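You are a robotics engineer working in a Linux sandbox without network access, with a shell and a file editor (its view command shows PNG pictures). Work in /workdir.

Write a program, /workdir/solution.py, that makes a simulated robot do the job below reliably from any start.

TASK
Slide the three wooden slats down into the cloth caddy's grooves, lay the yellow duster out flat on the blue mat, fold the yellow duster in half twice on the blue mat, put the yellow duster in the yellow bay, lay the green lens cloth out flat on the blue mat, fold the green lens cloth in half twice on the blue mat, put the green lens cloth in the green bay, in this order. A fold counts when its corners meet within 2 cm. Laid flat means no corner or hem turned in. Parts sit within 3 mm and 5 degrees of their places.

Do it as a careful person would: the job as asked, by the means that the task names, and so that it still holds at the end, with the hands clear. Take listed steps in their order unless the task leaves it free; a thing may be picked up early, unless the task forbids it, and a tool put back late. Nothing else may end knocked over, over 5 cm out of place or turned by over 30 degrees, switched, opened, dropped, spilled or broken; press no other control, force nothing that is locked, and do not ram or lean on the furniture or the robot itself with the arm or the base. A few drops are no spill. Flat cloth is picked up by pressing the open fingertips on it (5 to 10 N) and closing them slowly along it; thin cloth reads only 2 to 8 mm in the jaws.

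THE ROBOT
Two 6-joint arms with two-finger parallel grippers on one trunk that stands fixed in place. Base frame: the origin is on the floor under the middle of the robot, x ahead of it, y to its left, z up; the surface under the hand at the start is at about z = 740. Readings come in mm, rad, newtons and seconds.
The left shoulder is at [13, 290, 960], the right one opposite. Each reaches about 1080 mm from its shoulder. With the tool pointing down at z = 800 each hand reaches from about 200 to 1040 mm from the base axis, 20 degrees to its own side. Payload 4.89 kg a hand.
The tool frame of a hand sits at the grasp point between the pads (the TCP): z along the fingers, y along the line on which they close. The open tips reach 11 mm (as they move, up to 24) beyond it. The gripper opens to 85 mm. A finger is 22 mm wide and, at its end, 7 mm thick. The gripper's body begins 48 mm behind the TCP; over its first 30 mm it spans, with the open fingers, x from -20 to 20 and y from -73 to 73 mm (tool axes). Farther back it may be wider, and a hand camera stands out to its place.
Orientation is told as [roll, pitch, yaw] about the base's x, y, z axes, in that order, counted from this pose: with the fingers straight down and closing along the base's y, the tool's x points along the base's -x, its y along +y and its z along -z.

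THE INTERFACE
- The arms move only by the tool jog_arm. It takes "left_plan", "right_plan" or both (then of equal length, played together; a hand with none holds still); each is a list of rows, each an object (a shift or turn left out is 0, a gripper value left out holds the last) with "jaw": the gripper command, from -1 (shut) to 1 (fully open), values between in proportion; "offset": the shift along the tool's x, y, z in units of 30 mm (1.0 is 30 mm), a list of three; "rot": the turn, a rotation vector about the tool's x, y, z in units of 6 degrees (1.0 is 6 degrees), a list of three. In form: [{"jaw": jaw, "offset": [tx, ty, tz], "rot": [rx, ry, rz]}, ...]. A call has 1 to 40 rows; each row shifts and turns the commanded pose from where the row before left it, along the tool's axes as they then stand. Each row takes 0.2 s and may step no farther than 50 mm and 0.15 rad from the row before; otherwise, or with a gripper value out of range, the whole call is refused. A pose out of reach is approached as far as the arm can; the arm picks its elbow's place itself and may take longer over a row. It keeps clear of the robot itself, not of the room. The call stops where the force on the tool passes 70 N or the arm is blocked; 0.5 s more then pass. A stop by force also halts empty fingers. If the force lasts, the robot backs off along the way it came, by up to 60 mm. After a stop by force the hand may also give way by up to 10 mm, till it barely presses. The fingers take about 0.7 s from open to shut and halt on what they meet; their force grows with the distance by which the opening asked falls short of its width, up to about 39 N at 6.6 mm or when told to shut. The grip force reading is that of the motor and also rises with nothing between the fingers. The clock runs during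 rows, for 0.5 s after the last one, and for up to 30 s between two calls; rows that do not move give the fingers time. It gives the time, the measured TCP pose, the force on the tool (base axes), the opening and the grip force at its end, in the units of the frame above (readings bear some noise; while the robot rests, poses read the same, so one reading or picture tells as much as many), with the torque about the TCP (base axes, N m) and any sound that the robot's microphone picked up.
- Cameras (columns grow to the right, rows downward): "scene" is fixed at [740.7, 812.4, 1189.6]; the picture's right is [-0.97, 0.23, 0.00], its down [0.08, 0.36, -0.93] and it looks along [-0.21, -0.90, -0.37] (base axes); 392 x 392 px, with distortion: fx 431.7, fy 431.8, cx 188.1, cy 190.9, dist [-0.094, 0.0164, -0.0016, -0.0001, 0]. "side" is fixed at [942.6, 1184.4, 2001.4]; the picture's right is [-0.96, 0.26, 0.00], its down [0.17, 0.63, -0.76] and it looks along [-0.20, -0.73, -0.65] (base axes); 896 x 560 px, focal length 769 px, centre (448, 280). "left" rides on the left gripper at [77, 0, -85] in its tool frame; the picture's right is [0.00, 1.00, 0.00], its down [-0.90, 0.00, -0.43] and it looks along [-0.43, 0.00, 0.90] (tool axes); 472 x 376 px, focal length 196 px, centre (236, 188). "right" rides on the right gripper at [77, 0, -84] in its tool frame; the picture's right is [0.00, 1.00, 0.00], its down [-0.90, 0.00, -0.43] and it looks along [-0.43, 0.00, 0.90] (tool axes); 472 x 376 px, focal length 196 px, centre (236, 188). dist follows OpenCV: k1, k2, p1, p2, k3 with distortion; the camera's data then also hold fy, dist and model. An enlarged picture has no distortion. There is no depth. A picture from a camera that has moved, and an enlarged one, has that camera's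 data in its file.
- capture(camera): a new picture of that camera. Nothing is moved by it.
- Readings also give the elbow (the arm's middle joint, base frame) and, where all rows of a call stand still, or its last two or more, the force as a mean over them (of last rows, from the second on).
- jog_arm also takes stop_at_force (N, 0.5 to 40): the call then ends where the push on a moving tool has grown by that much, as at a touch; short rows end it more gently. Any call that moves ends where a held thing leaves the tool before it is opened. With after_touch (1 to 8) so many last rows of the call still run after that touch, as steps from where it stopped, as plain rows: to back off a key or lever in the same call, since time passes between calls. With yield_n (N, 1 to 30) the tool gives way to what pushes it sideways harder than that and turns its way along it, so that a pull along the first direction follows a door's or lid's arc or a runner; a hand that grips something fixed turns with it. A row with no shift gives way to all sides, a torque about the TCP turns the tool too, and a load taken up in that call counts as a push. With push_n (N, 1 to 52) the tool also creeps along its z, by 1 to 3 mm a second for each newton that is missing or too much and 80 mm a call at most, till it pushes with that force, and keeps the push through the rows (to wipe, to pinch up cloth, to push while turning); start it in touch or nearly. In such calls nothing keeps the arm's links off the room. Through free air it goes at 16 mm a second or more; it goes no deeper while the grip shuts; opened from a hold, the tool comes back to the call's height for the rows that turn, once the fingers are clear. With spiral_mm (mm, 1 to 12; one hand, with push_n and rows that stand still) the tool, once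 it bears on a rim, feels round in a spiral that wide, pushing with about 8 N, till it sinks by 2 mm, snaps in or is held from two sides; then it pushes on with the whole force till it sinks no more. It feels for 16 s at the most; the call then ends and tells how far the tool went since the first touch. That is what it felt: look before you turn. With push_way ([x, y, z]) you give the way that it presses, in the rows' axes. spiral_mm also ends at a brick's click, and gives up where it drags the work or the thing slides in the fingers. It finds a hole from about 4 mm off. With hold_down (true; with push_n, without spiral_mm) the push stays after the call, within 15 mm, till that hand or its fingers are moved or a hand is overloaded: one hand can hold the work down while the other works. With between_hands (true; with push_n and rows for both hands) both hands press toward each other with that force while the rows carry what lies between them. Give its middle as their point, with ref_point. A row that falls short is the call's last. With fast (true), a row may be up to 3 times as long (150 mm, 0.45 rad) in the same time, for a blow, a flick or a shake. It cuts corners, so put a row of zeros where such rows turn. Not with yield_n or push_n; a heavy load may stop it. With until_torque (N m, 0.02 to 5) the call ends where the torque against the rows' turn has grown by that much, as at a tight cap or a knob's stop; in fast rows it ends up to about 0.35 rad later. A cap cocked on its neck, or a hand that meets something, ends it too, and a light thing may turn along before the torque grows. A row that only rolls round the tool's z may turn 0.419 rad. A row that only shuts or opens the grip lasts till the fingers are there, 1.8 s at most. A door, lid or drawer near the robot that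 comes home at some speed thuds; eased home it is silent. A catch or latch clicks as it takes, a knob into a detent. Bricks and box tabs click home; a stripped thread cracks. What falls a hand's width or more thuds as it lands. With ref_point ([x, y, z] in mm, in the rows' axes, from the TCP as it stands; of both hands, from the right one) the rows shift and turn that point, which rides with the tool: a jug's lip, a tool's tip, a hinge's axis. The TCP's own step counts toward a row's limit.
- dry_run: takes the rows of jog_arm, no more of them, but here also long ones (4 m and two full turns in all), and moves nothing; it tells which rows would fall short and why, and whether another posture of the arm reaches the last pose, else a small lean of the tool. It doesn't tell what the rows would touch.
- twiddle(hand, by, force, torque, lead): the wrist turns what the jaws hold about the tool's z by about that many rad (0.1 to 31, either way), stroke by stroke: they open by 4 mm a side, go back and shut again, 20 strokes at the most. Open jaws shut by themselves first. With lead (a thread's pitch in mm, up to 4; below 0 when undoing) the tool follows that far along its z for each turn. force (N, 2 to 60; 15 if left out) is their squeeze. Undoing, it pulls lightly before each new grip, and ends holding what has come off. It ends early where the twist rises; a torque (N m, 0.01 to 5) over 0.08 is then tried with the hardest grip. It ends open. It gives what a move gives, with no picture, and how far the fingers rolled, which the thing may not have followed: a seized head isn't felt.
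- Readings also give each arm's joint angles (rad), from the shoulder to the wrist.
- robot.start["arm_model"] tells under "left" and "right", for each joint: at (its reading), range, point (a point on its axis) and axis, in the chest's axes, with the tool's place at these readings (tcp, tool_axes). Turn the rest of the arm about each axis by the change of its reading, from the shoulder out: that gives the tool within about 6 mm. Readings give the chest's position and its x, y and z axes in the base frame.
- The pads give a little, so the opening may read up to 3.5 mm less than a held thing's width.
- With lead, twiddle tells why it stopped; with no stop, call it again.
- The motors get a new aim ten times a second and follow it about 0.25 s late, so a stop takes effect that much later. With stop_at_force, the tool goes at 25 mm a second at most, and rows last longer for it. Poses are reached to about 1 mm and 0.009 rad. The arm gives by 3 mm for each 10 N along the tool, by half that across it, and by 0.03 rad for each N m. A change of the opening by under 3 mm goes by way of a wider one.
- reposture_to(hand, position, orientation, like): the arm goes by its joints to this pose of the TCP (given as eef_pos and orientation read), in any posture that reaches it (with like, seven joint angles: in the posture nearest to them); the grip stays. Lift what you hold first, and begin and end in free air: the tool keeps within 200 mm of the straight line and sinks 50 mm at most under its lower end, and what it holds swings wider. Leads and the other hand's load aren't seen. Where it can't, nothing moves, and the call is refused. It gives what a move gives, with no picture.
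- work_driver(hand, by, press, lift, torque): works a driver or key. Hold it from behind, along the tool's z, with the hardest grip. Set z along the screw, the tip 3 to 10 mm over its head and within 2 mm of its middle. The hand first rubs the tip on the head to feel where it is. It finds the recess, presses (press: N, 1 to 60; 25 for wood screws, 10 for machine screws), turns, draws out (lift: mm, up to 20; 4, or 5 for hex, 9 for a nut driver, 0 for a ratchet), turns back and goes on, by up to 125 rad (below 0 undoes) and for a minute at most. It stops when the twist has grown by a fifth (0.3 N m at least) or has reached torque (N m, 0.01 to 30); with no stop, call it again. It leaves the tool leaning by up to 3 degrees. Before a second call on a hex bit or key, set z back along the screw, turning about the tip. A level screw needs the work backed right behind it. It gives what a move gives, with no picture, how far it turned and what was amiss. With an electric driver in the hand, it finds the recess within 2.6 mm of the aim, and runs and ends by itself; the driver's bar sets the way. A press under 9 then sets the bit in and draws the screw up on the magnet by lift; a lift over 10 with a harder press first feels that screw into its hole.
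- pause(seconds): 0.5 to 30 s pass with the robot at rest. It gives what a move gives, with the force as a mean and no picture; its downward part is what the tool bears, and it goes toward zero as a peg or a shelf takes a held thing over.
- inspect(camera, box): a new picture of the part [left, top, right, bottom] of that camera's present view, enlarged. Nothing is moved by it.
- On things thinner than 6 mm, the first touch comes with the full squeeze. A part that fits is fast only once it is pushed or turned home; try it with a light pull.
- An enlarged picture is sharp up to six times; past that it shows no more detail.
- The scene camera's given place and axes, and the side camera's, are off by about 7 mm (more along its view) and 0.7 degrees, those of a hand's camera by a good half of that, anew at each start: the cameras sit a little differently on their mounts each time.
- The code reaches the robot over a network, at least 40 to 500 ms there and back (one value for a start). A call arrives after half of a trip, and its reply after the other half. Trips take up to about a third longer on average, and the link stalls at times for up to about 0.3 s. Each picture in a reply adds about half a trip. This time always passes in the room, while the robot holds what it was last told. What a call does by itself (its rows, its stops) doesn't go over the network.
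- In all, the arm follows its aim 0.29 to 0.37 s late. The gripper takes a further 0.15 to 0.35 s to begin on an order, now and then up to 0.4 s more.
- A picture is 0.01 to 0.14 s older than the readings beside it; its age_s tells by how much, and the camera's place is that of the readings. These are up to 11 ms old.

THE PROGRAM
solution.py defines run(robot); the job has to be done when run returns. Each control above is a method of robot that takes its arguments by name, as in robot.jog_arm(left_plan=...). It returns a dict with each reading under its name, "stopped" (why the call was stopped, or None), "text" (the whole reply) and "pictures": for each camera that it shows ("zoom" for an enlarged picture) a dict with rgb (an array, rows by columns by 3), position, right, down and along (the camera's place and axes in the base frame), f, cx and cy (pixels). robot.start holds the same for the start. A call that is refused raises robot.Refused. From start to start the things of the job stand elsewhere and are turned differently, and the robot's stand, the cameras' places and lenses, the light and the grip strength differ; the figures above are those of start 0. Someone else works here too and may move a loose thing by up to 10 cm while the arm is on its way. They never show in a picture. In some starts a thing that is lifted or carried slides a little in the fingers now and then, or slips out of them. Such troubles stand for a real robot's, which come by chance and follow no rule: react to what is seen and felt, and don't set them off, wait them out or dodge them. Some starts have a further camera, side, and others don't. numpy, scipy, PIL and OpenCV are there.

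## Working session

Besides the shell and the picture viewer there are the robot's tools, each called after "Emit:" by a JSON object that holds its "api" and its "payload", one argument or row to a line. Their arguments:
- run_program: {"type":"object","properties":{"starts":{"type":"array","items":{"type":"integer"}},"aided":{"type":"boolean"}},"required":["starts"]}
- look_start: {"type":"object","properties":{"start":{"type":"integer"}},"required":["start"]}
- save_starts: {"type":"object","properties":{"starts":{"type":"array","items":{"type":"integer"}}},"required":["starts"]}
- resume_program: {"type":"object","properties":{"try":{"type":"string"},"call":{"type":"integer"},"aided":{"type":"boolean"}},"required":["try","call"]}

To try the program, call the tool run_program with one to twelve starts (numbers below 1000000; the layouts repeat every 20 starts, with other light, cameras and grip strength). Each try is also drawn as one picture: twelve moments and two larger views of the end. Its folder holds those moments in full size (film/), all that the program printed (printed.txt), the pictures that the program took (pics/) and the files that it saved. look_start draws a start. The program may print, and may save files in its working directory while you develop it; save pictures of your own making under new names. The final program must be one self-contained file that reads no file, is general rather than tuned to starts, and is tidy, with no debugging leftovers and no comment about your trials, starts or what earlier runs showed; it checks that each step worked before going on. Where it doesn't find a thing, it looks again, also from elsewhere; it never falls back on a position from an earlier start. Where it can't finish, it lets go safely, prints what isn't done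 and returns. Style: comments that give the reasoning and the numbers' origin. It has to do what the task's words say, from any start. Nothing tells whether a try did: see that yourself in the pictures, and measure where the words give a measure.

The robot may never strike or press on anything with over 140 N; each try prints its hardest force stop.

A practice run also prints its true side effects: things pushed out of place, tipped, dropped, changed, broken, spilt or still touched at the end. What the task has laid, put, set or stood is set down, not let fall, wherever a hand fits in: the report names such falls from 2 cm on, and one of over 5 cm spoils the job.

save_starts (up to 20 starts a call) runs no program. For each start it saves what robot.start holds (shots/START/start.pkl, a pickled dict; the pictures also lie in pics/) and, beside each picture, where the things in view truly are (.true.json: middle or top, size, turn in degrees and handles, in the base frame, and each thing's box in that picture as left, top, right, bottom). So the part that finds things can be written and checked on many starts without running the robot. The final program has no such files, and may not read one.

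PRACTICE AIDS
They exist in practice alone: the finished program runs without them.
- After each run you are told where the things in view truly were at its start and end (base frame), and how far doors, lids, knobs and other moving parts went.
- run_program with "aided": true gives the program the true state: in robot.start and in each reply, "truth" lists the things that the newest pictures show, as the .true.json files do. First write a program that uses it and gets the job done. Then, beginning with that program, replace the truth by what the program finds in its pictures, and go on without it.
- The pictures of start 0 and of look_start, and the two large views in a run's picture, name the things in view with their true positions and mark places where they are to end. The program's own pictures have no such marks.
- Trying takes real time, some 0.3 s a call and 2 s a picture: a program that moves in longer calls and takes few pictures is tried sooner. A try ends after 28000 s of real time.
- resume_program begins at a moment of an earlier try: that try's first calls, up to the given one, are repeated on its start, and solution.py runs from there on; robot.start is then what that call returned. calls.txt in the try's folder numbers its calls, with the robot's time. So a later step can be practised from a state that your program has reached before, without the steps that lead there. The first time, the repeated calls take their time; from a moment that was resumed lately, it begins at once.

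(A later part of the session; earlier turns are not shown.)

```bash
cd /workdir && cat src/j_cloth.py; cat src/z_trace.py; cat src/exp18.py src/exp19.py
```

```text
# ---------------------------------------------------------------- laying a cloth out

CLOTH_SIDE = 273.0                  # both cloths, as measured on them
SIDE_INSET = HALF_FINGER + 2        # a finger's middle from a hem that it runs along
SHARP = 6.5                         # blur leaves a flat corner up to 5 mm short of where its hems meet
MOST_LOOKS = 90                     # a cloth is given up after so many looks, each followed by a move


def slope(hold, end, ahead, drop, pitch=0.0):
    """Holds that lay down `drop` mm of hanging cloth behind the hands, which come to rest at `end`.
    The hem is already moving when it meets the mat, so that it trails; the way is longer than the
    cloth, so that the mat draws it out."""
    def above(back, height):
        return hold.but(middle=at(end - back * ahead, TABLE_Z + height))
    last = above(0, 6).but(pitch=pitch * float(np.sign(ahead @ way(hold.angle))))
    return [above(drop + 60, drop + 30), above(drop + 45, drop + 5), above(drop - 10, drop - 32), last]


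def corner_nips(tip, along, inward):
    """At a corner, for holding the hem that leaves it `along`: closing along that hem, or square to it."""
    deep = PINCH_GAP + HEM_STRIP
    return [Nip(tip + deep * along + SIDE_INSET * inward, along, inward), Nip(tip + SIDE_INSET * along + deep * inward, inward)]


def hem_nip(outline, index):
    middle, along, _ = outline.line(index, 1, -12, 12)
    return Nip(middle + (PINCH_GAP + HEM_STRIP) * left_of(along), left_of(along))


class Flattening(ClothHands):
    def __init__(self, site, colour):
        super().__init__(site)
        self.colour = colour
        self.looks = 0
        self.misses = []            # where pinches have failed since the cloth was last moved
        self.near = self.spot = self.free = None
        self.ahead = np.array([-1.0, 0.0])      # the way in which the cloth was last laid down

    def search(self):
        """Finds the cloth roughly, anywhere on the mat, and the place to work on it: one with room
        for it turned any way, as near as may be to where both hands reach best."""
        grid, site = WHOLE_TABLE, self.site
        points = grid.points(TABLE_Z)
        for height in (1120.0, 1200.0):
            mask = (grid.classes(site.survey(height), TABLE_Z + 8) == self.colour) & (site.mat.room(points) > -40)
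            parts = grid.blobs(opened(mask & (site.caddy.distance(points) > 0), 5), 3000)
            self.free = site.free_map(self.colour)
            score = np.minimum(self.free, 215) - 0.25 * np.linalg.norm(points[..., :2] - (570, 60), axis=-1)
            self.spot = grid.xy(np.unravel_index(np.argmax(score), grid.shape))
            note("spot", self.spot, grid.value(self.free, self.spot))  #dev
            if parts:
                self.near = grid.box(parts[0])[0]
                return
        raise Trouble("it isn't in sight on the mat")

    def look(self):
        self.looks += 1
        if self.looks > MOST_LOOKS:
            raise Trouble("it doesn't get any better")
        for height in (420, 420, 500, 420, 500):
            if self.near is None:
                self.search()
            view = self.arms.look_at(at(self.near, TABLE_Z), height)
            outline = find_outline(view, self.colour, self.near, self.site.mat, self.site.caddy)
            self.near = None if outline is None else outline.middle
            if outline is not None and outline.whole:
                keep(outline, colour=self.colour)  #dev
                return outline, Quad(outline)
        raise Trouble("it isn't wholly in sight")

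    def reach(self, outline, nips, hold, path=()):
        """Brings the hands over the nips. Tells whether the cloth is still where it was seen:
        if it has been moved, the mat shows through inside its outline."""
        keep(outline, [p for n in nips.values() for p in n.fingertips()])  #dev
        try:
            self.hover(nips, hold, path)
        except Trouble:
            self.misses += [nip.xy for nip in nips.values()]
            return False
        points = outline.grid.points(CLOTH_Z)[::3, ::3]
        inside = outline.depth[::3, ::3] > 7
        bare = np.zeros(inside.shape, bool)
        for hand in nips:
            view = self.arms.look(hand, fingers=True)
            rgb, seen = view.sample(view.project(points))
            bare |= inside & seen & (colour_classes(rgb) == MAT) & (rgb.max(axis=-1) > 55)
        note("bare", opened(bare, 2).sum() * 9) if opened(bare, 2).any() else None  #dev
        return opened(bare, 2).sum() * (3 * outline.grid.cell) ** 2 < 400

    def take(self, outline, nips, hold, path):
        """Pinches the cloth up. After a miss it is left smooth."""
        if not self.reach(outline, nips, hold, path):
            return False
        if self.pinch():
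            self.misses = []
            return True
        self.misses += [nip.xy for h, nip in nips.items() if self.arms.opening(h) <= WELL_HELD]
        self.smooth_out()
        return False

    def risk(self, outline, nip):
        """A fingertip that lands on a fold creases it for good, or keeps the other tip off the cloth."""
        inner, outer = nip.fingertips()
        off_cloth = outline.grid.value(outline.depth, inner) < 6
        rough = max(outline.unevenness(inner, 13), outline.unevenness((inner + outer) / 2, 13))
        return 16 * min(rough, 8) + 200 * off_cloth + 70 * sum(norm(nip.xy - miss) < 15 for miss in self.misses)

    def choices(self, outline, most_hands):
        """Where to take the cloth next, the most promising first, with the length that will hang.
        Under a held stretch of hem the cloth hangs flat, so a corner and the farthest bit of hem
        that can be followed from it bring out the whole edge below that corner. The scores only
        rank: a whole hem, a part of one, a single corner, any point of the rim."""
        found, side = [], CLOTH_SIDE

        def offer(score, nips, drop):
            if len(nips) <= most_hands and (len(nips) == 1 or norm(nips[0].xy - nips[1].xy) > 55):
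                found.append((score - sum(self.risk(outline, nip) for nip in nips), nips, drop))

        def nips_at(corner, sense):
            return enumerate(corner_nips(corner.tip, corner.edges[sense], corner.edges[-sense]))

        for corner, sense in itertools.product(outline.corners, (1, -1)):
            run = outline.smooth_run(corner, sense, side + 20)
            for style, first in nips_at(corner, sense):
                for second in outline.corners:
                    # Two corners less than a side apart along the rim may be the ends of one hem.
                    length = STEP * ((second.index - corner.index) % len(outline.rim))
                    if sense == 1 and 0.55 * side < length < side + 15:
                        score = 400 if length > 0.85 * side and run > length - 20 else 310
                        for other_style, nip in nips_at(second, -1):
                            offer(score - 70 * (corner.doubt + second.doubt) - 25 * (style + other_style), [first, nip], side - 25)
                for length in np.arange(min(run, side) - 16, 75, -15):
                    nip = hem_nip(outline, corner.index + sense * int(length / STEP))
                    offer(40 + min(length, 140) + 0.1 * length - 70 * corner.doubt, [first, nip], math.hypot(side, side - length) - 30)
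                offer(-10 - 70 * corner.doubt, [first], 1.41 * side - 35)
        # Hung up by any other point, the cloth ends in a corner.
        for index in range(0, len(outline.rim), 12):
            nip = hem_nip(outline, index)
            offer(-150 + 0.3 * norm(nip.xy - outline.middle), [nip], 1.2 * side)
        found.sort(key=lambda choice: -choice[0])
        return [(nips, drop) for _, nips, drop in found]

    def has_room(self, hold, half_width):
        """The hem below this hold finds free mat."""
        ends = hold.middle[:2] + np.outer((-1, 0, 1), left_of(way(hold.angle)) * half_width)
        free = WHOLE_TABLE.value(self.free, ends)
        return self.site.caddy.distance(ends).min() > 10 and free.min() > -50 and free[1] > -30

    def lay_path(self, nips, hold, drop, face_down):
        """Up till the cloth hangs free, round to the work place and down. Returns the holds and the way."""
        two = len(nips) == 2
        # Each hand turns so that its bit of edge runs toward the other hand.
        square = hold.but(twist={h: t - wrap(heading(nips[h].inward) - hold.angle, math.pi) for h, t in hold.twist.items()},
                          lean=hold.lean if two else dict.fromkeys(nips, 0.0))
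        forward = np.sign(sum(nip.inward for nip in nips.values()) @ way(hold.angle)) * (1 if face_down else -1)
        angles = (0.0, 0.35, -0.35, 0.7, -0.7) if two else hold.angle + np.radians([0, 45, -45, 90, -90, 135, -135, 180])
        for lean, angle in itertools.product((0.0, 0.15, 0.3), angles):
            ahead = forward * way(angle)
            down = slope(square.but(angle=angle, pitch=-lean * math.cos(angle)), self.spot + ahead * (drop / 2 - 10), ahead, drop)
            up = hold.but(middle=at(hold.middle[:2] + 0.3 * (down[0].middle - hold.middle)[:2] * two, down[0].middle[2]))
            if self.has_room(down[1], CLOTH_SIDE / 2 if two else 60) and self.possible(between([hold, up] + down, 2)):
                return [up] + down, ahead
        return None

    def hang_and_lay(self, outline, choices, face_down=False):
        """Lays the cloth down anew by the first of these grips that the arms allow, or else by the
        best that they allow at all. Tells whether it was laid as asked."""
        plans = ((nips, hold, self.lay_path(nips, hold, drop, face_down)) for wanted, drop in choices[:40]
                 for nips, hold in itertools.islice(self.holds_for(wanted), 5))
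        plan = next((plan for plan in plans if plan[2] is not None), None)
        if plan is None:
            note("NO PLAN")  #dev
            if any(len(nips) == 2 for nips, _ in choices[:40]):
                self.hang_and_lay(outline, self.choices(outline, 1))
                return False
            raise Trouble("it lies out of reach")
        nips, hold, (path, ahead) = plan
        note("lay", face_down, hold.angle, hold.twist, hold.lean, path[2].angle, path[2].pitch)  #dev
        if not self.take(outline, nips, hold, path):
            return False
        self.go(path[:2], speed=200)
        if len(nips) == 2 and self.holding() and not face_down:
            self.stretch(CLOTH_SIDE + 10)
            path = [step.but(span=self.hold.span) for step in path]
        self.go(path[2:], speed=130)
        self.near, self.ahead, held = self.spot, ahead, self.holding()
        note("LOST") if not held else None  #dev
        if face_down or not held:
            self.let_go()
        else:
            self.smooth_out(spread=10 * (len(nips) == 2))
        return held

    def turn_over(self, outline, quad, worst_leads):
        """Cloth keeps a crease, and a hem that is creased downward goes under again whenever it is laid
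        the same way up. Laid face down it opens. As a rule the worst hem trails, to be taken next."""
        faults = quad.hem_gaps + quad.corner_gaps + np.roll(quad.corner_gaps, -1)
        faults += [3 * max(outline.unevenness(quad.hem_middle(k) + 25 * quad.inward[k], 25), 1) for k in range(4)]
        choices = [([Nip(tip + 35 * along + 60 * quad.inward[k], quad.inward[k]) for tip, along in quad.ends(k)], CLOTH_SIDE - 60)
                   for k in (np.argsort(-faults) + (0 if worst_leads else 2)) % 4]
        return self.hang_and_lay(outline, choices, face_down=True)

    def lay_by_last_hem(self, outline, quad):
        """Takes the hem that trailed. A corner that stands up is met from inside, which tips it outward."""
        k = quad.hem_toward(-self.ahead)
        gaps = quad.corner_gaps[[k, (k + 1) % 4]]
        if abs(quad.sides[k] - CLOTH_SIDE) > 15 or gaps.max() > 45:
            return self.hang_and_lay(outline, self.choices(outline, 2))
        ends = [corner_nips(tip, along, quad.inward[k]) for tip, along in quad.ends(k)]
        for nips, gap, (_, along) in zip(ends, gaps, quad.ends(k)):
            for nip in nips:
                nip.swoop = unit(along + quad.inward[k]) * HOVER * (gap > SHARP)
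        return self.hang_and_lay(outline, [(list(pair), CLOTH_SIDE - 25) for pair in zip(*ends)])

    def draw_taut(self, outline, quad, k):
        """A fingertip on each corner of hem k draws a wrinkle or a dent out of it. False if out of reach."""
        nips = [Nip(tip + 22 * along + 14 * quad.inward[k], quad.inward[k], gap=0.0) for tip, along in quad.ends(k)]
        nips, hold = next(self.holds_for(nips), (None, None))
        note("draw taut", k)  #dev
        if hold is not None and self.reach(outline, nips, hold):
            self.press(SMOOTH_N)
            self.draw_apart(max(CLOTH_SIDE - quad.sides[k], 0) + 12)
            self.withdraw()
        return hold is not None

    def tip_out(self, outline, quad, k):
        """A creased corner stands up or leans inward, its tip at most twice as far in as its crease.
        Fingertips that pass just over the cloth push it over, then press the crease out."""
        arms, inward, crease = self.arms, unit(quad.middle - quad.corners[k]), quad.corner_gaps[k]
        stroke = crease + 33
        nip = Nip(quad.corners[k] + (crease - 5 + stroke) * inward, inward, gap=12.0)
        end = Nip(nip.xy - stroke * inward, inward, gap=12.0)
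        nips, hold = next(((n, h) for n, h in self.holds_for([nip])
                           if self.possible([h.but(middle=at(end.xy, TABLE_Z))], 2 * end.gap)), (None, None))
        note("tip out", k, round(crease), round(outline.unevenness(quad.corners[k] + (crease + 8) * inward, 12), 1), hold and hold.lean, SKIM[0])  #dev
        if hold is None or not self.reach(outline, nips, hold):
            return
        hand, = nips
        self.press(2)
        skim = arms.aim[hand].raised(SKIM[0])
        arms.move({hand: skim}, speed=20, still=1)
        arms.move({hand: skim.moved(at(-stroke * inward, 0))}, speed=40, still=1)
        shot(arms, hand, "skim", (156, 170, 316, 290))  #dev
        arms.play({hand: [arms.aim[hand]] * 5}, push_n=PINCH_N)
        self.withdraw()

    def lay_flat(self):
        """Works on the cloth till it shows four full sides and four sharp corners. Returns that look."""
        face_down, pulls, tipped, stalls, best, corner_turns = False, 0, [], 0, 0.0, 0
        for look in itertools.count():
            outline, quad = self.look()
            share = outline.area / CLOTH_SIDE ** 2
            slack = np.maximum(CLOTH_SIDE - 3 - quad.sides, quad.hem_gaps)
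            note("outline", "down" if face_down else "up", round(share, 3), quad.sides, quad.corner_gaps, quad.hem_gaps, round(quad.excess), round(quad.skew))  #dev
            spread = share > 0.87 or share > 0.72 and quad.skew < 14 and quad.excess < 15
            square = share > 0.9 and quad.sides.min() > CLOTH_SIDE - 24 and quad.skew < 8 and quad.excess < 8
            # A tip that merely curls up is a few mm shorter still; it passes if nothing gets it down.
            sharp = quad.corner_gaps.max() < SHARP + np.interp(look, (8, 20), (1.5, 5.0))
            if square and sharp and slack.max() < 7 and self.site.mat.room(quad.corners).min() > 0:
                note("FLAT")  #dev
                return outline, quad
            if square and sharp and slack.max() >= 7 and pulls < 2 and self.draw_taut(outline, quad, int(np.argmax(slack))):
                pulls += 1
                continue
            last = quad.hem_toward(-self.ahead)
            in_play = (last, (last + 1) % 4) if face_down else range(4) if square else ()
            blunt = [k for k in in_play if SHARP + 1.5 < quad.corner_gaps[k] < 36
                     and all(norm(quad.corners[k] - done) > 60 for done in tipped)]
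            if blunt:
                tipped.append(quad.corners[blunt[0]])
                self.tip_out(outline, quad, blunt[0])
                continue
            pulls, tipped = 0, []
            stalls, best = (0, share) if share > best + 0.03 else (stalls + 1, best)
            if face_down:
                face_down = False
                self.lay_by_last_hem(outline, quad)
            elif spread and (share > 0.85 or stalls) and not self.misses:
                # A crumpled corner stays so as long as it is the one that gets pinched.
                only_corners = square and quad.hem_gaps.max() < 12
                corner_turns += only_corners
                face_down = self.turn_over(outline, quad, only_corners and corner_turns % 2 == 0)
                stalls, best = 0, 0.0
            elif stalls > (2 if share < 0.65 else 4):
                # A fold that both hands keep taking along comes undone when it hangs from one point.
                self.hang_and_lay(outline, self.choices(outline, 1))
                stalls, best = 0, 0.0
            else:
                self.hang_and_lay(outline, self.choices(outline, 2))

np.set_printoptions(precision=1, suppress=True, linewidth=200)
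import time as _time, pickle as _pickle, os
_LOG = open('log.txt', 'w', buffering=1)
_T0 = _time.time()
_RIG = [None]
STOW_INSET = [30]
SKIM = [2.5]
ABORT = [False]
CAP = [1e9]
def trace(rig, plans, options):
    _RIG[0] = rig
    r = rig.reading
    if r['time_s'] > CAP[0]: raise TimeoutError('time cap')
    s = '   t=%.1f w=%.0f ' % (r['time_s'], _time.time() - _T0)
    for n in sorted(plans):
        h = n[:-5]
        s += '%s n%d p%s e%s F%s o%.1f | ' % (h[0], len(plans[n]), np.array(r[h + '_eef_pos']), rig.measured(h).p - rig.aim[h].p, rig.force(h), r[h + '_opening'])
    extra = [l[:260] for l in r['text'].split('\n') if not (l.startswith(('left_', 'right_', 'time_s', 'chest', 'stops so')) or 'joints allow' in l)]
    print(s, options or '', ' / '.join(extra), file=_LOG)
    e = ' '.join(extra)
    if 'out of reach' in e or 'left the tool' in e or (r['stopped'] and 'as was asked' not in e): note('STOP', e[:150])
def note(*a):
    print('#t=%.0f' % (_RIG[0].reading['time_s'] if _RIG[0] else 0), *a, file=_LOG)
_KEPT = [0, None]
def keep(o, extra=(), colour=None):
    if _KEPT[1] is not o: _KEPT[0] += 1; o.number = _KEPT[0]; note('pic', _KEPT[0], true_cloth(colour))
    _KEPT[1] = o
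    G = Grid.around(o.middle, 200, 1.0)
    rgb, _ = o.view.sample(o.view.project(G.points(741.5)))
    im = np.ascontiguousarray(np.clip(rgb * 1.15, 0, 255).astype(np.uint8)[..., ::-1])
    P = lambda xy: tuple(int(round(v)) for v in G.index(xy)[::-1])
    for p in extra: cv2.circle(im, P(p), 5, (255, 0, 255), 1)
    cv2.putText(im, 't=%.0f (%.0f,%.0f)' % (_RIG[0].reading['time_s'], *o.middle), (3, 395), cv2.FONT_HERSHEY_SIMPLEX, 0.5, (255, 255, 255), 1, cv2.LINE_AA)
    cv2.imwrite('o%02d.png' % o.number, im)
def shot(arms, hand, name, box):
    p = arms.robot.inspect(camera=hand, box=list(box))['pictures']['zoom']['rgb']
    _KEPT[0] += 1
    cv2.imwrite('o%02d_%s.png' % (_KEPT[0], name), np.clip(p[..., ::-1] * 1.3, 0, 255).astype(np.uint8))
def guarded(f):
    def run(robot):
        import traceback
        try: f(Tap(robot))
        except Exception as e:
            note('EXC', traceback.format_exc()); print('EXC', repr(e)[:150])
    return run
_FIX = {}
def spy(arms, cam, point, half, name):
    c = arms.robot.start['pictures'][cam]
    d = np.array(point, float) - c['position']
    z = d @ c['along']; u = c['cx'] + c['f'] * (d @ c['right']) / z; v = c['cy'] + c['f'] * (d @ c['down']) / z
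    r = c['f'] * half / z
    H, W = c['rgb'].shape[:2]; r = min(r, 150); u = np.clip(u, r + 1, W - r - 1); v = np.clip(v, r + 1, H - r - 1)
    try: p = arms.robot.inspect(camera=cam, box=[int(u - r), int(v - r), int(u + r), int(v + r)])['pictures']['zoom']['rgb']
    except Exception as e: return note('spy', repr(e))
    _KEPT[0] += 1
    cv2.imwrite('o%02d_%s.png' % (_KEPT[0], name), np.clip(p[..., ::-1] * 1.3, 0, 255).astype(np.uint8))
_TRUE = {}
_SLATS = []
class Tap:
    def __init__(s, r): s._r = r; s.start = r.start; s.Refused = r.Refused
    def __getattr__(s, n):
        def call(**k):
            r = getattr(s._r, n)(**k)
            for t in r.get('truth') or []:
                _TRUE[t['name']] = t
            sl = [t for t in r.get('truth') or [] if 'slat' in t['name']]
            if sl: _SLATS[:] = sl
            return r
        return call
def true_slats():
    return [(t['centre'], t['yaw'], t['tilt']) for t in _SLATS]
def true_cloth(colour):
    t = _TRUE.get('yellow duster' if colour == YELLOW else 'green lens cloth')
    if not t or 'corners' not in t: return ''
    c = np.array(t['corners']); d = np.sort([norm(a - b) for a, b in itertools.combinations(c, 2)])
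    return 'TRUE d%s z%s top %s' % (d.round().astype(int), (c[:, 2] - 740).round().astype(int), t.get('top_z', 0) - 740)
def keepview(view, points, text, name='v'):
    im = np.ascontiguousarray(np.clip(view.rgb * 1.3, 0, 255).astype(np.uint8)[..., ::-1])
    for p in view.project(points): cv2.circle(im, (int(p[0]), int(p[1])), 0, (255, 0, 255), -1)
    cv2.putText(im, text, (3, im.shape[0] - 8), cv2.FONT_HERSHEY_SIMPLEX, 0.8, (255, 255, 255), 2, cv2.LINE_AA)
    _KEPT[0] += 1
    cv2.imwrite('o%02d_%s.png' % (_KEPT[0], name), im)
def keepslat(views, slat):
    ims = []
    for v in views:
        im = np.ascontiguousarray(np.clip(v.rgb * 1.2, 0, 255).astype(np.uint8)[..., ::-1])
        cv2.polylines(im, [cv2.convexHull(np.rint(v.project(slat.corners())).astype(np.int32))], True, (255, 0, 255), 1)
        ims.append(im)
    _KEPT[0] += 1
    cv2.imwrite('o%02d_fallen.png' % _KEPT[0], np.hstack(ims))
def start_number():
    return int(os.getcwd().split('start')[-1])
_run = run
def run(robot):
    CAP[0] = 1400
    STOW_INSET[0] = (32, 40)[start_number() % 2]
    _run(robot)
run = guarded(run)
VARIANTS = [(14, 0.3, 56, 10), (14, 0.3, 38, 20), (20, 0.3, 56, 20), (7, None, 46, 10), (14, 0.3, 38, 5), (9, 0.3, 46, 10)]
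def run(robot):
    n = start_number()
    CAP[0] = 860
    SKIM[0] = (1.8, 3.5)[n % 2]
    arms = Arms(robot); site = Site(arms); site.locate()
    SlatWork(site).run()
    w = ClothWork(site, YELLOW)
    trial = 0
    while True:
        o, q = w.lay_flat()
        if not w.fold(o, q): continue
        o, q = w.look()
        while True:
            good = is_folded(q, 1)
            for _ in range(2):
                if not good and w.rehang(o, q):
                    o, q = w.look(); good = is_folded(q, 1)
            if not good and not (abs(q.sides.min() - 136) < 14 and q.sides.max() > 255 and q.skew < 7 and o.area > 0.45 * 273 ** 2):
                w.open_out(o, q); break
            last = arms.reading['time_s'] > 770
            v = VARIANTS[(n + trial) % 6] + ((0, 40, -40, 20, -20, 55, -55)[(trial + 1) % 7],)
            if last: v = ((24, "doze", 38, 10, 0), (20, 0.3, 56, 20, 0))[n % 2]
            ABORT[0] = not last
            note('TRIAL', v, good); trial += 1
            laid = w.fold(o, q, v)
            o, q = w.look()
            if last:
                is_folded(q, 2) if laid else None
                return
run = guarded(run)
```

```bash
cd /workdir && cat src/a_base.py src/d_arms.py src/e_site.py
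```

```text
"""Fits three slats into a caddy, then lays out, folds twice and stows two cloths.

All seeing is done with the hand cameras, which are trued up on the caddy's liners. Lengths are in
mm and angles in rad, in the base frame.
"""
import itertools
import math
import re

import cv2
import numpy as np
from scipy import ndimage, optimize
from scipy.spatial.transform import Rotation

HANDS = ("left", "right")
DOWN = np.diag([-1.0, 1.0, -1.0])   # tool axes at orientation [0, 0, 0]
UP = np.array([0.0, 0.0, 1.0])
ROW_S = 0.2                         # a row's duration
FULL_OPEN = 85.0
SLIPPED = "left the tool"           # how the robot tells that a held thing is gone


class Trouble(Exception):
    """A step that can't be finished; the message says what is wrong."""


def unit(v):
    v = np.asarray(v, float)
    return v / max(np.linalg.norm(v), 1e-9)


def norm(v):
    return float(np.linalg.norm(v))


def at(xy, z):
    return np.array([xy[0], xy[1], z], float)


def heading(v):
    return math.atan2(v[1], v[0])


def way(angle):
    return np.array([math.cos(angle), math.sin(angle)])


def left_of(v):
    return np.array([-v[1], v[0]])


def wrap(angle, period=2 * math.pi):
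    return (angle + period / 2) % period - period / 2


def turn(rotvec):
    return Rotation.from_rotvec(rotvec).as_matrix()


def rotvec_between(a, b):
    """The turn from axes a to axes b, in a's own axes."""
    return Rotation.from_matrix(a.T @ b).as_rotvec()


def tool_axes(yaw=0.0, lean=(0.0, 0.0)):
    """Fingers down, turned by yaw; the wrist then leans over toward `lean`
    (a level vector whose length is the angle)."""
    return turn([-lean[1], lean[0], 0.0]) @ turn([0.0, 0.0, yaw]) @ DOWN


def tip_length(opening):
    """How far the fingertips reach beyond the TCP: they swing on an arc, from
    11 mm when open to 24 mm when shut (the robot's description)."""
    return 24.0 - 13.0 * (opening / FULL_OPEN) ** 2.2


SHUT_TIP = tip_length(0.0)
HALF_FINGER = 11.0
# A finger's shape, read off the hand's picture: height over the tip, half width, thickness.
FINGER_SHAPE = np.array([(0, 11, 8), (15, 11, 8), (30, 11, 8), (38, 12, 13), (45, 20, 27), (52, 20, 32), (70, 20, 45)])


def on_tips(point, axes):
    """The pose in which the shut fingertips rest at `point`; leaning, they stand on a corner."""
    return Pose(point + UP * (HALF_FINGER * abs(axes[2, 0]) + 7 * abs(axes[2, 1])) - SHUT_TIP * axes[:, 2], axes)


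class Pose:
    def __init__(self, p, axes):
        self.p = np.array(p, float)
        self.axes = np.array(axes, float)

    def moved(self, shift):
        return Pose(self.p + shift, self.axes)

    def backed(self, distance):
        return self.moved(-distance * self.axes[:, 2])

    def raised(self, dz):
        return self.moved(UP * dz)

    def at_height(self, z):
        return Pose(at(self.p, z), self.axes)

    def toward(self, other, s):
        return Pose(self.p + s * (other.p - self.p),
                    self.axes @ turn(s * rotvec_between(self.axes, other.axes)))


class Rig:
    """The robot behind absolute poses: keeps the commanded pose of each hand
    and turns paths into rows."""

    def __init__(self, robot):
        self.robot = robot
        self.reading = robot.start
        self.aim = {h: self.measured(h) for h in HANDS}
        self.gap = dict.fromkeys(HANDS, FULL_OPEN)
        self.row = 0                # the row in which the last stopped move ended
        self.mount = {h: np.zeros(6) for h in HANDS}
        self.balance = {h: np.ones(3) for h in HANDS}

    def call(self, control, **arguments):
        try:
            return getattr(self.robot, control)(**arguments)
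        except self.robot.Refused as refusal:
            self.aim = {h: self.measured(h) for h in HANDS}
            raise Trouble(f"{control} was refused: {refusal}") from None

    def measured(self, hand):
        r = self.reading
        return Pose(r[hand + "_eef_pos"],
                    Rotation.from_euler("xyz", r[hand + "_orientation"]).as_matrix() @ DOWN)

    def opening(self, hand):
        return self.reading[hand + "_opening"]

    def force(self, hand):
        r = self.reading
        return np.array(r.get(hand + "_mean force", r[hand + "_wrist_force"]), float)

    def play(self, poses, gaps=None, **options):
        """Runs through one pose (and jaw gap) per row and hand. Returns why it stopped, or None."""
        gaps = gaps or {}
        count = max(len(v) for v in list(poses.values()) + list(gaps.values()))
        for first in range(0, count, 40):
            plans = {}
            for hand in set(poses) | set(gaps):
                rows = []
                for i in range(first, min(first + 40, count)):
                    row, now = {}, self.aim[hand]
                    if hand in poses:
                        nxt = poses[hand][min(i, len(poses[hand]) - 1)]
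                        row["offset"] = (now.axes.T @ (nxt.p - now.p) / 30.0).tolist()
                        row["rot"] = (rotvec_between(now.axes, nxt.axes) / math.radians(6)).tolist()
                        self.aim[hand] = nxt
                    if hand in gaps:
                        self.gap[hand] = gaps[hand][min(i, len(gaps[hand]) - 1)]
                        row["jaw"] = float(np.clip(2 * self.gap[hand] / FULL_OPEN - 1, -1, 1))
                    rows.append(row)
                plans[hand + "_plan"] = rows
            self.reading = self.call("jog_arm", **plans, **options)
            trace(self, plans, options)  #dev
            stopped = self.reading["stopped"]
            if not stopped and "out of reach" in self.reading["text"]:
                stopped = "a pose was out of reach"
            if stopped or "push_n" in options:
                self.aim.update({h: self.measured(h) for h in set(poses) | set(gaps)})
            if stopped:
                row = re.search(r"stopped in row (\d+)", self.reading["text"])
                self.row = first + (int(row.group(1)) if row else len(rows)) - 1
                self.gap.update({h: g[min(self.row, len(g) - 1)] for h, g in gaps.items()})
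                return stopped
        return None

    def move(self, goals, speed=200.0, gaps=None, still=0, **options):
        """Each hand in `goals` goes through its list of poses, the hands keeping in step.
        The last rows slow down, since the arm misses its aim in proportion to its speed.
        If a held thing slips, the move goes on; the opening tells of it afterward."""
        paths = {h: [self.aim[h]] + (g if isinstance(g, list) else [g]) for h, g in goals.items()}
        legs = len(next(iter(paths.values()))) - 1
        step = min(speed * ROW_S, 48.0)     # a row may go 50 mm and turn 0.15 rad
        cost = [max(max(norm(p[i + 1].p - p[i].p) / step,
                        norm(rotvec_between(p[i].axes, p[i + 1].axes)) / 0.145, 1e-6)
                    for p in paths.values()) for i in range(legs)]
        marks = np.concatenate([[0.0], np.cumsum(cost)])
        ease = [0.4, 0.15] if step > 12 else []
        steps = np.array([1.0] * max(1, math.ceil(marks[-1] - sum(ease))) + ease)
        along = np.interp(np.cumsum(steps) / steps.sum() * marks[-1], marks, np.arange(legs + 1))
        legs_at = np.minimum(along.astype(int), legs - 1)
        poses = {h: [p[k].toward(p[k + 1], s - k) for k, s in zip(legs_at, along)] + [p[-1]] * still
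                 for h, p in paths.items()}
        stopped = self.play(poses, {h: [g] for h, g in (gaps or {}).items()}, **options)
        if stopped and SLIPPED in stopped:
            return self.move({h: p[min(self.row, len(p) - 1):] for h, p in poses.items()}, speed, gaps, **options)
        return stopped

    def jaws(self, gaps):
        return self.play({}, {h: [g] for h, g in gaps.items()})

    def settle(self, goals, within=1.0, tries=3):
        """Takes out what the hands are off by, in free air."""
        for _ in range(tries):
            off = [h for h, g in goals.items()
                   if norm(self.measured(h).p - g.p) > within
                   or norm(rotvec_between(self.measured(h).axes, g.axes)) > 0.005 * within]
            if not off:
                return
            for h in off:
                self.aim[h] = self.measured(h)
            self.move({h: goals[h] for h in off}, speed=40)

    def look(self, hand, box=None, fingers=False):
        """A picture of that hand's camera: the part `box` enlarged, or the whole width of it,
        with or without the rows that show the fingers."""
        if box is None:
            picture = self.call("capture", camera=hand)["pictures"][hand]
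        else:
            picture = self.call("inspect", camera=hand, box=list(box))["pictures"]["zoom"]
        return View(picture, self.mount[hand], box is None and not fingers, self.balance[hand])


# ---------------------------------------------------------------- the arms in the room

# Link sizes in mm, from robot.start["arm_model"]; the two arms are mirror images.
ARM_FOOT = {"left": np.array([60.0, 420.0, 960.0]), "right": np.array([60.0, -420.0, 960.0])}
SIDE = {"left": 1.0, "right": -1.0}
UPPER_ARM, FOREARM, WRIST_ASIDE, WRIST_OUT, WRIST_TO_TCP = 425.0, 392.0, 134.0, 100.0, 242.0
ROLL_LIMIT = 2.85                   # the last joint ends at 2.97 rad
ARM_ROOM = 35.0                     # kept between the arms in free moves
SAFE_Z = 900.0                      # a hand at this height passes over all that is on the table
FREE_SPEED = 240.0                  # about the most that plain rows allow


def other(hand):
    return "right" if hand == "left" else "left"


class Posture:
    """Where an arm's links are when its tool has a given pose (elbow up)."""

    def __init__(self, hand, pose):
        foot, z = ARM_FOOT[hand], pose.axes[:, 2]
        wrist = pose.p - WRIST_TO_TCP * z
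        d = (wrist - foot)[:2]
        self.heading = heading(d) + SIDE[hand] * math.asin(min(WRIST_ASIDE / max(norm(d), 1.0), 1.0))
        ahead = at(way(self.heading), 0)
        left = at(left_of(ahead), 0)
        outward = SIDE[hand] * left
        link = unit(np.cross(z, left))
        knuckle = wrist - WRIST_OUT * link + (WRIST_ASIDE - 7) * outward
        forward, height = (knuckle - foot) @ ahead, knuckle[2] - foot[2]
        span = math.hypot(forward, height)
        bend = math.acos(np.clip((span ** 2 + UPPER_ARM ** 2 - FOREARM ** 2) / (2 * span * UPPER_ARM), -1, 1))
        rise = math.atan2(height, forward) + bend
        elbow = foot + UPPER_ARM * (math.cos(rise) * ahead + math.sin(rise) * UP)
        self.roll = math.atan2(np.cross(link, pose.axes[:, 0]) @ z, -link @ pose.axes[:, 0])
        # Nearly stretched the arm follows badly; folded up, the hand meets the upper arm.
        # Lower than the shoulders, the wrist must also stay ahead of the beam that carries them.
        self.spare = min(UPPER_ARM + FOREARM - 12 - span, forward - (150 if height < 120 else 110),
                         max(min(knuckle[0], wrist[0]) - 225, min(knuckle[2], wrist[2]) - 1000))
        camera = pose.p + pose.axes @ np.array([85.0, 0.0, -100.0])
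        fingers = 45 * pose.axes[:, 1]
        self.capsules = [(foot - 138 * outward, elbow - 138 * outward, 62), (elbow - 150 * outward, elbow + 10 * outward, 62),
                         (elbow, knuckle, 48), (knuckle + 15 * outward, wrist - WRIST_OUT * link, 48),
                         (wrist - (WRIST_OUT + 15) * link, wrist, 46), (wrist - 20 * z, pose.p - 95 * z, 46),
                         (camera, pose.p + pose.axes @ np.array([-45.0, 0.0, -130.0]), 30),
                         (pose.p - 65 * z - fingers, pose.p - 65 * z + fingers, 24), (pose.p - 60 * z, pose.p + 15 * z, 16)]

    def balls(self):
        s = np.linspace(0, 1, 9)[:, None]
        return (np.concatenate([a + s * (b - a) for a, b, _ in self.capsules]),
                np.repeat([r for _, _, r in self.capsules], len(s)))

    def gap_to(self, second):
        (p, r), (q, s) = self.balls(), second.balls()
        return float(np.min(np.linalg.norm(p[:, None] - q[None], axis=2) - r[:, None] - s[None]))


class Arms(Rig):
    """Free moves that keep off the wall, the other arm and the wrist's end stop."""

    def __init__(self, robot):
        super().__init__(robot)
        self.mat = None

    def wall_gap(self, posture):
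        """A wall rises some 35 mm beyond the mat's right end: the arms stay over the mat."""
        if self.mat is None:
            return math.inf
        points, radii = posture.balls()
        return float(np.min((points[:, :2] - self.mat.middle) @ self.mat.along - radii)) + self.mat.long / 2 + 10

    def can(self, hand, *poses):
        postures = [Posture(hand, pose) for pose in poses]
        return all(p.spare > 0 and abs(p.roll) < ROLL_LIMIT and self.wall_gap(p) > 0 for p in postures)

    def rest_poses(self, hand):
        places = ((430, 480, 1080), (330, 560, 1180)) if hand == "left" else (
            (430, -310, 1080), (330, -340, 1200), (720, -340, 1120))
        poses = [Pose(p, tool_axes()) for p in places]
        return [pose for pose in poses if self.can(hand, pose)] or poses[:1]

    def best_rest(self, idle, poses):
        """Where the idle hand can wait while the other goes through these poses, and the room left."""
        postures = [Posture(other(idle), pose) for pose in poses]
        rooms = [(rest, min(Posture(idle, rest).gap_to(p) for p in postures)) for rest in self.rest_poses(idle)]
        return max(rooms, key=lambda pair: min(pair[1], 2 * ARM_ROOM))

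    def route(self, hand, goal, over):
        """Up to the height `over`, across and down, rolling the way that the wrist allows and
        bowing outward where the straight way would fold the arm up too far."""
        start = self.aim[hand]
        first = start.at_height(max(start.p[2], over))
        last = goal.at_height(max(goal.p[2], over))
        middle = first.toward(last, 0.5)
        rolls = [Posture(hand, pose).roll for pose in (first, last)]
        if abs(rolls[1] - rolls[0]) > 2.0 or norm(rotvec_between(first.axes, last.axes)) > 2.0:
            middle.axes = middle.axes @ turn([0, 0, Posture(hand, middle).roll - sum(rolls) / 2])
        middle = max((middle.moved((bow, 0, 0)) for bow in (0, 60, 120)), key=lambda pose: min(
            0, *(Posture(hand, pose.toward(end, s)).spare for end in (first, last) for s in (0, 0.5))))
        return [first, middle, last, goal]

    def route_gap(self, routes):
        paths = {h: [self.aim[h]] + routes.get(h, [self.aim[h]] * 4) for h in HANDS}
        return min(Posture("left", paths["left"][i].toward(paths["left"][i + 1], s))
                   .gap_to(Posture("right", paths["right"][i].toward(paths["right"][i + 1], s)))
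                   for i in range(4) for s in (0.33, 0.67, 1.0))

    def go_home(self):
        """Each hand goes back to its own side, first the one that has more room to do so."""
        routes = {h: self.route(h, self.rest_poses(h)[0], SAFE_Z) for h in HANDS}
        for hand in sorted(HANDS, key=lambda h: -self.route_gap({h: routes[h]})):
            if self.move({hand: routes[hand]}) and self.aim[hand].p[2] > SAFE_Z - 40:
                self.reading = self.call("reposture_to", hand=hand, position=routes[hand][-1].p.tolist(),
                                         orientation=[0.0, 0.0, 0.0], like=list(self.robot.start[hand + "_joint angles"]))
                self.aim[hand] = self.measured(hand)

    def travel(self, goals, over=SAFE_Z, gaps=None, still=0, aside=False, later=()):
        """Takes hands through free air. A hand that has no goal makes room if it is in the way, or
        if `aside` asks for that; it then also keeps clear of the other hand's `later` poses."""
        for attempt in range(3):
            routes = {h: self.route(h, g, over) for h, g in goals.items()}
            if len(goals) == 1 and (aside or self.route_gap(routes) < ARM_ROOM):
                hand, = goals
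                idle = other(hand)
                routes[idle] = self.route(idle, self.best_rest(idle, routes[hand] + list(later))[0], SAFE_Z)
                if self.route_gap(routes) < ARM_ROOM:
                    self.move({idle: routes.pop(idle)}, speed=FREE_SPEED)
            elif attempt == 0 and self.route_gap(routes) < 0:
                self.go_home()
                continue
            stopped = self.move(routes, speed=FREE_SPEED, gaps=gaps, still=still)
            if not stopped or all(norm(self.aim[h].p - g.p) < 4 for h, g in goals.items()):
                return
            note("TRAVEL STOPPED", stopped)  #dev
            self.go_home()
        raise Trouble("a free move was stopped: " + stopped)

    def view_pose(self, hand, target, height, yaws=(0.0,), aslant=(0.0, 0.0)):
        """A pose from which the point `target` is in the middle of the band that the fingers
        leave free. That middle lies 6 degrees ahead of the tool's z; the camera sits 77 mm
        behind the TCP and 85 mm above it. What is too far or too near is looked at aslant."""
        homeward = unit(ARM_FOOT[hand][:2] - target[:2])
        for slant, yaw, toward in itertools.product((0.0, 0.15, 0.3, 0.45, 0.6), yaws,
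                                                    (homeward, -homeward, np.array([0.0, -SIDE[hand]]))):
            axes = tool_axes(yaw, aslant + slant * toward)
            ray = axes @ np.array([-0.105, 0.0, 1.0])
            pose = Pose(target + ray * height / ray[2] - axes @ np.array([77.0, 0.0, -85.0]), axes)
            if self.can(hand, pose):
                return pose
        return None

    def look_at(self, target, height, hands=HANDS, box=MIDDLE_BOX, **manner):
        """A view of `target` by the nearest of these hands that can get one."""
        for hand in sorted(hands, key=lambda h: norm((target - ARM_FOOT[h])[:2])):
            pose = self.view_pose(hand, target, height, **manner)
            if pose is not None:
                self.travel({hand: pose}, still=1, aside=True)
                return self.look(hand, box)
        raise Trouble("no hand can look there")

    def clear_hands(self):
        """Lowers whatever is still held till it touches down, lets go and takes both hands away."""
        full = [h for h in HANDS if self.gap[h] == 0 and self.opening(h) > 0.6]
        if full:
            self.move({h: self.aim[h].at_height(TABLE_Z + SHUT_TIP) for h in full}, speed=25, stop_at_force=5)
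            self.jaws({h: min(self.opening(h) + 20, FULL_OPEN) for h in full})
        self.go_home()


# ---------------------------------------------------------------- the work place

class Site:
    """Finds the mat and the caddy, and trues the hand cameras up on the caddy's liners."""

    def __init__(self, arms):
        self.arms = arms
        self.mat = self.caddy = None
        self.views = {h: [] for h in HANDS}

    def all_views(self):
        return self.views["left"] + self.views["right"]

    def survey(self, height=1120.0):
        """Both hands look down on the table from near and from far."""
        self.views = {h: [] for h in HANDS}
        rows = (400.0, 690.0) if self.mat is None else (self.mat.middle[0] - 90, min(self.mat.middle[0] + 130, 740))
        for x in rows:
            self.arms.travel({h: Pose((x, 200 * SIDE[h], height), tool_axes()) for h in HANDS},
                             gaps=dict.fromkeys(HANDS, FULL_OPEN), still=1)
            for hand in HANDS:
                self.views[hand].append(self.arms.look(hand))
        return self.all_views()

    def locate(self):
        for height in (1120.0, 1200.0, 1050.0):
            views = self.survey(height)
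            self.mat = self.arms.mat = find_mat(views)
            self.caddy = self.mat and find_caddy(views, self.mat)
            if self.caddy is not None and self.calibrate():
                self.mat = self.arms.mat = find_mat(views) or self.mat
                return
        raise Trouble("the mat with the caddy wasn't found")

    def calibrate(self):
        """Views from opposite sides part the camera's offset from the caddy's place; views from
        its two ends part the camera's twist from the caddy's."""
        arms, quarter = self.arms, math.pi / 2
        views = {h: list(self.views[h]) for h in HANDS}
        spots = {"left": ((0, -quarter, 290), (-60, 0, 380)),
                 "right": ((90, quarter, 240), (-90, quarter, 240), (0, 0, 400), (-90, -quarter, 240), (90, -quarter, 240))}
        for hand in HANDS:
            for along, yaw, height in spots[hand]:
                pose = arms.view_pose(hand, at(self.caddy.middle + along * self.caddy.along, FLOOR_Z), height, (yaw,))
                if pose is not None:
                    arms.travel({hand: pose}, still=2)
                    views[hand].append(arms.look(hand))
        for hand in ("right", "left"):
            caddy, mount, scatter = fit_caddy(self.caddy, views[hand], arms.mount[hand], hand == "right", True)
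            note("calibrated", hand, caddy.middle, round(math.degrees(caddy.angle), 2), mount[:3], np.degrees(mount[3:]), round(scatter, 2))  #dev
            # Six times the stated error of a mount can only be a false fit.
            if scatter > 0.8 or norm(mount[:3]) > 25 or norm(mount[3:]) > 0.04:
                return False
            self.caddy, arms.mount[hand] = caddy, mount
            # The floor between the liners is the white that takes out each camera's colour cast.
            strip = np.c_[caddy.middle + np.linspace(-50, 50, 21)[:, None] * caddy.across, np.full(21, FLOOR_Z)]
            whites = [rgb[inside] for rgb, inside in (v.sample(v.project(strip[None])) for v in views[hand])]
            white = np.median(np.concatenate(whites), axis=0)
            gain = np.clip(white[1] / white * np.exp([0.03, 0.0, -0.11]), 0.8, 1.25)
            arms.balance[hand] = arms.balance[hand] * gain
            for view in views[hand]:
                view.rgb *= gain.astype(np.float32)
        return True

    def check_caddy(self, view, colours=(YELLOW, GREEN)):
        """Brings the caddy's place up to date from a view of the right hand. False if it isn't there."""
        caddy, _, scatter = fit_caddy(self.caddy, [view], self.arms.mount["right"], colours=colours)
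        note("caddy", caddy.middle, round(math.degrees(caddy.angle), 2), round(scatter, 2))  #dev
        if scatter < 0.6:
            self.caddy = caddy
        return scatter < 0.6

    def see_caddy(self, place, height, colours=(YELLOW, GREEN), yaw=0.0):
        """Looks down on the spot `place` mm along the caddy and brings the caddy's place up to date
        from the liners of these colours. If it has been moved, it is sought from higher up."""
        for above in (560, 640, None):
            view = self.arms.look_at(at(self.caddy.middle + place * self.caddy.along, FLOOR_Z), height,
                                     ("right",), None, yaws=(yaw, 0.0))
            if self.check_caddy(view, colours):
                return view
            if above:
                wide = self.arms.look_at(at(self.caddy.middle, FLOOR_Z), above, ("right",), None, yaws=(-math.pi / 2, 0.0))
                self.caddy = find_caddy([wide], self.mat) or self.caddy
        raise Trouble("the caddy wasn't found again")

    def free_map(self, *ignored):
        """How far each spot of WHOLE_TABLE is from the things of the last survey, leaving out those
        of the `ignored` colours. The mat's edge counts less and the caddy more than other things."""
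        points = WHOLE_TABLE.points(TABLE_Z)
        on_mat = self.mat.room(points)
        label = WHOLE_TABLE.classes(self.all_views(), TABLE_Z)
        things = opened(~np.isin(label, (MAT, UNSEEN) + ignored), 7) & (on_mat > 15)
        things[0, 0] = True
        return np.minimum.reduce([on_mat + 25, self.caddy.distance(points) - 15,
                                  ndimage.distance_transform_edt(~things) * WHOLE_TABLE.cell])
```

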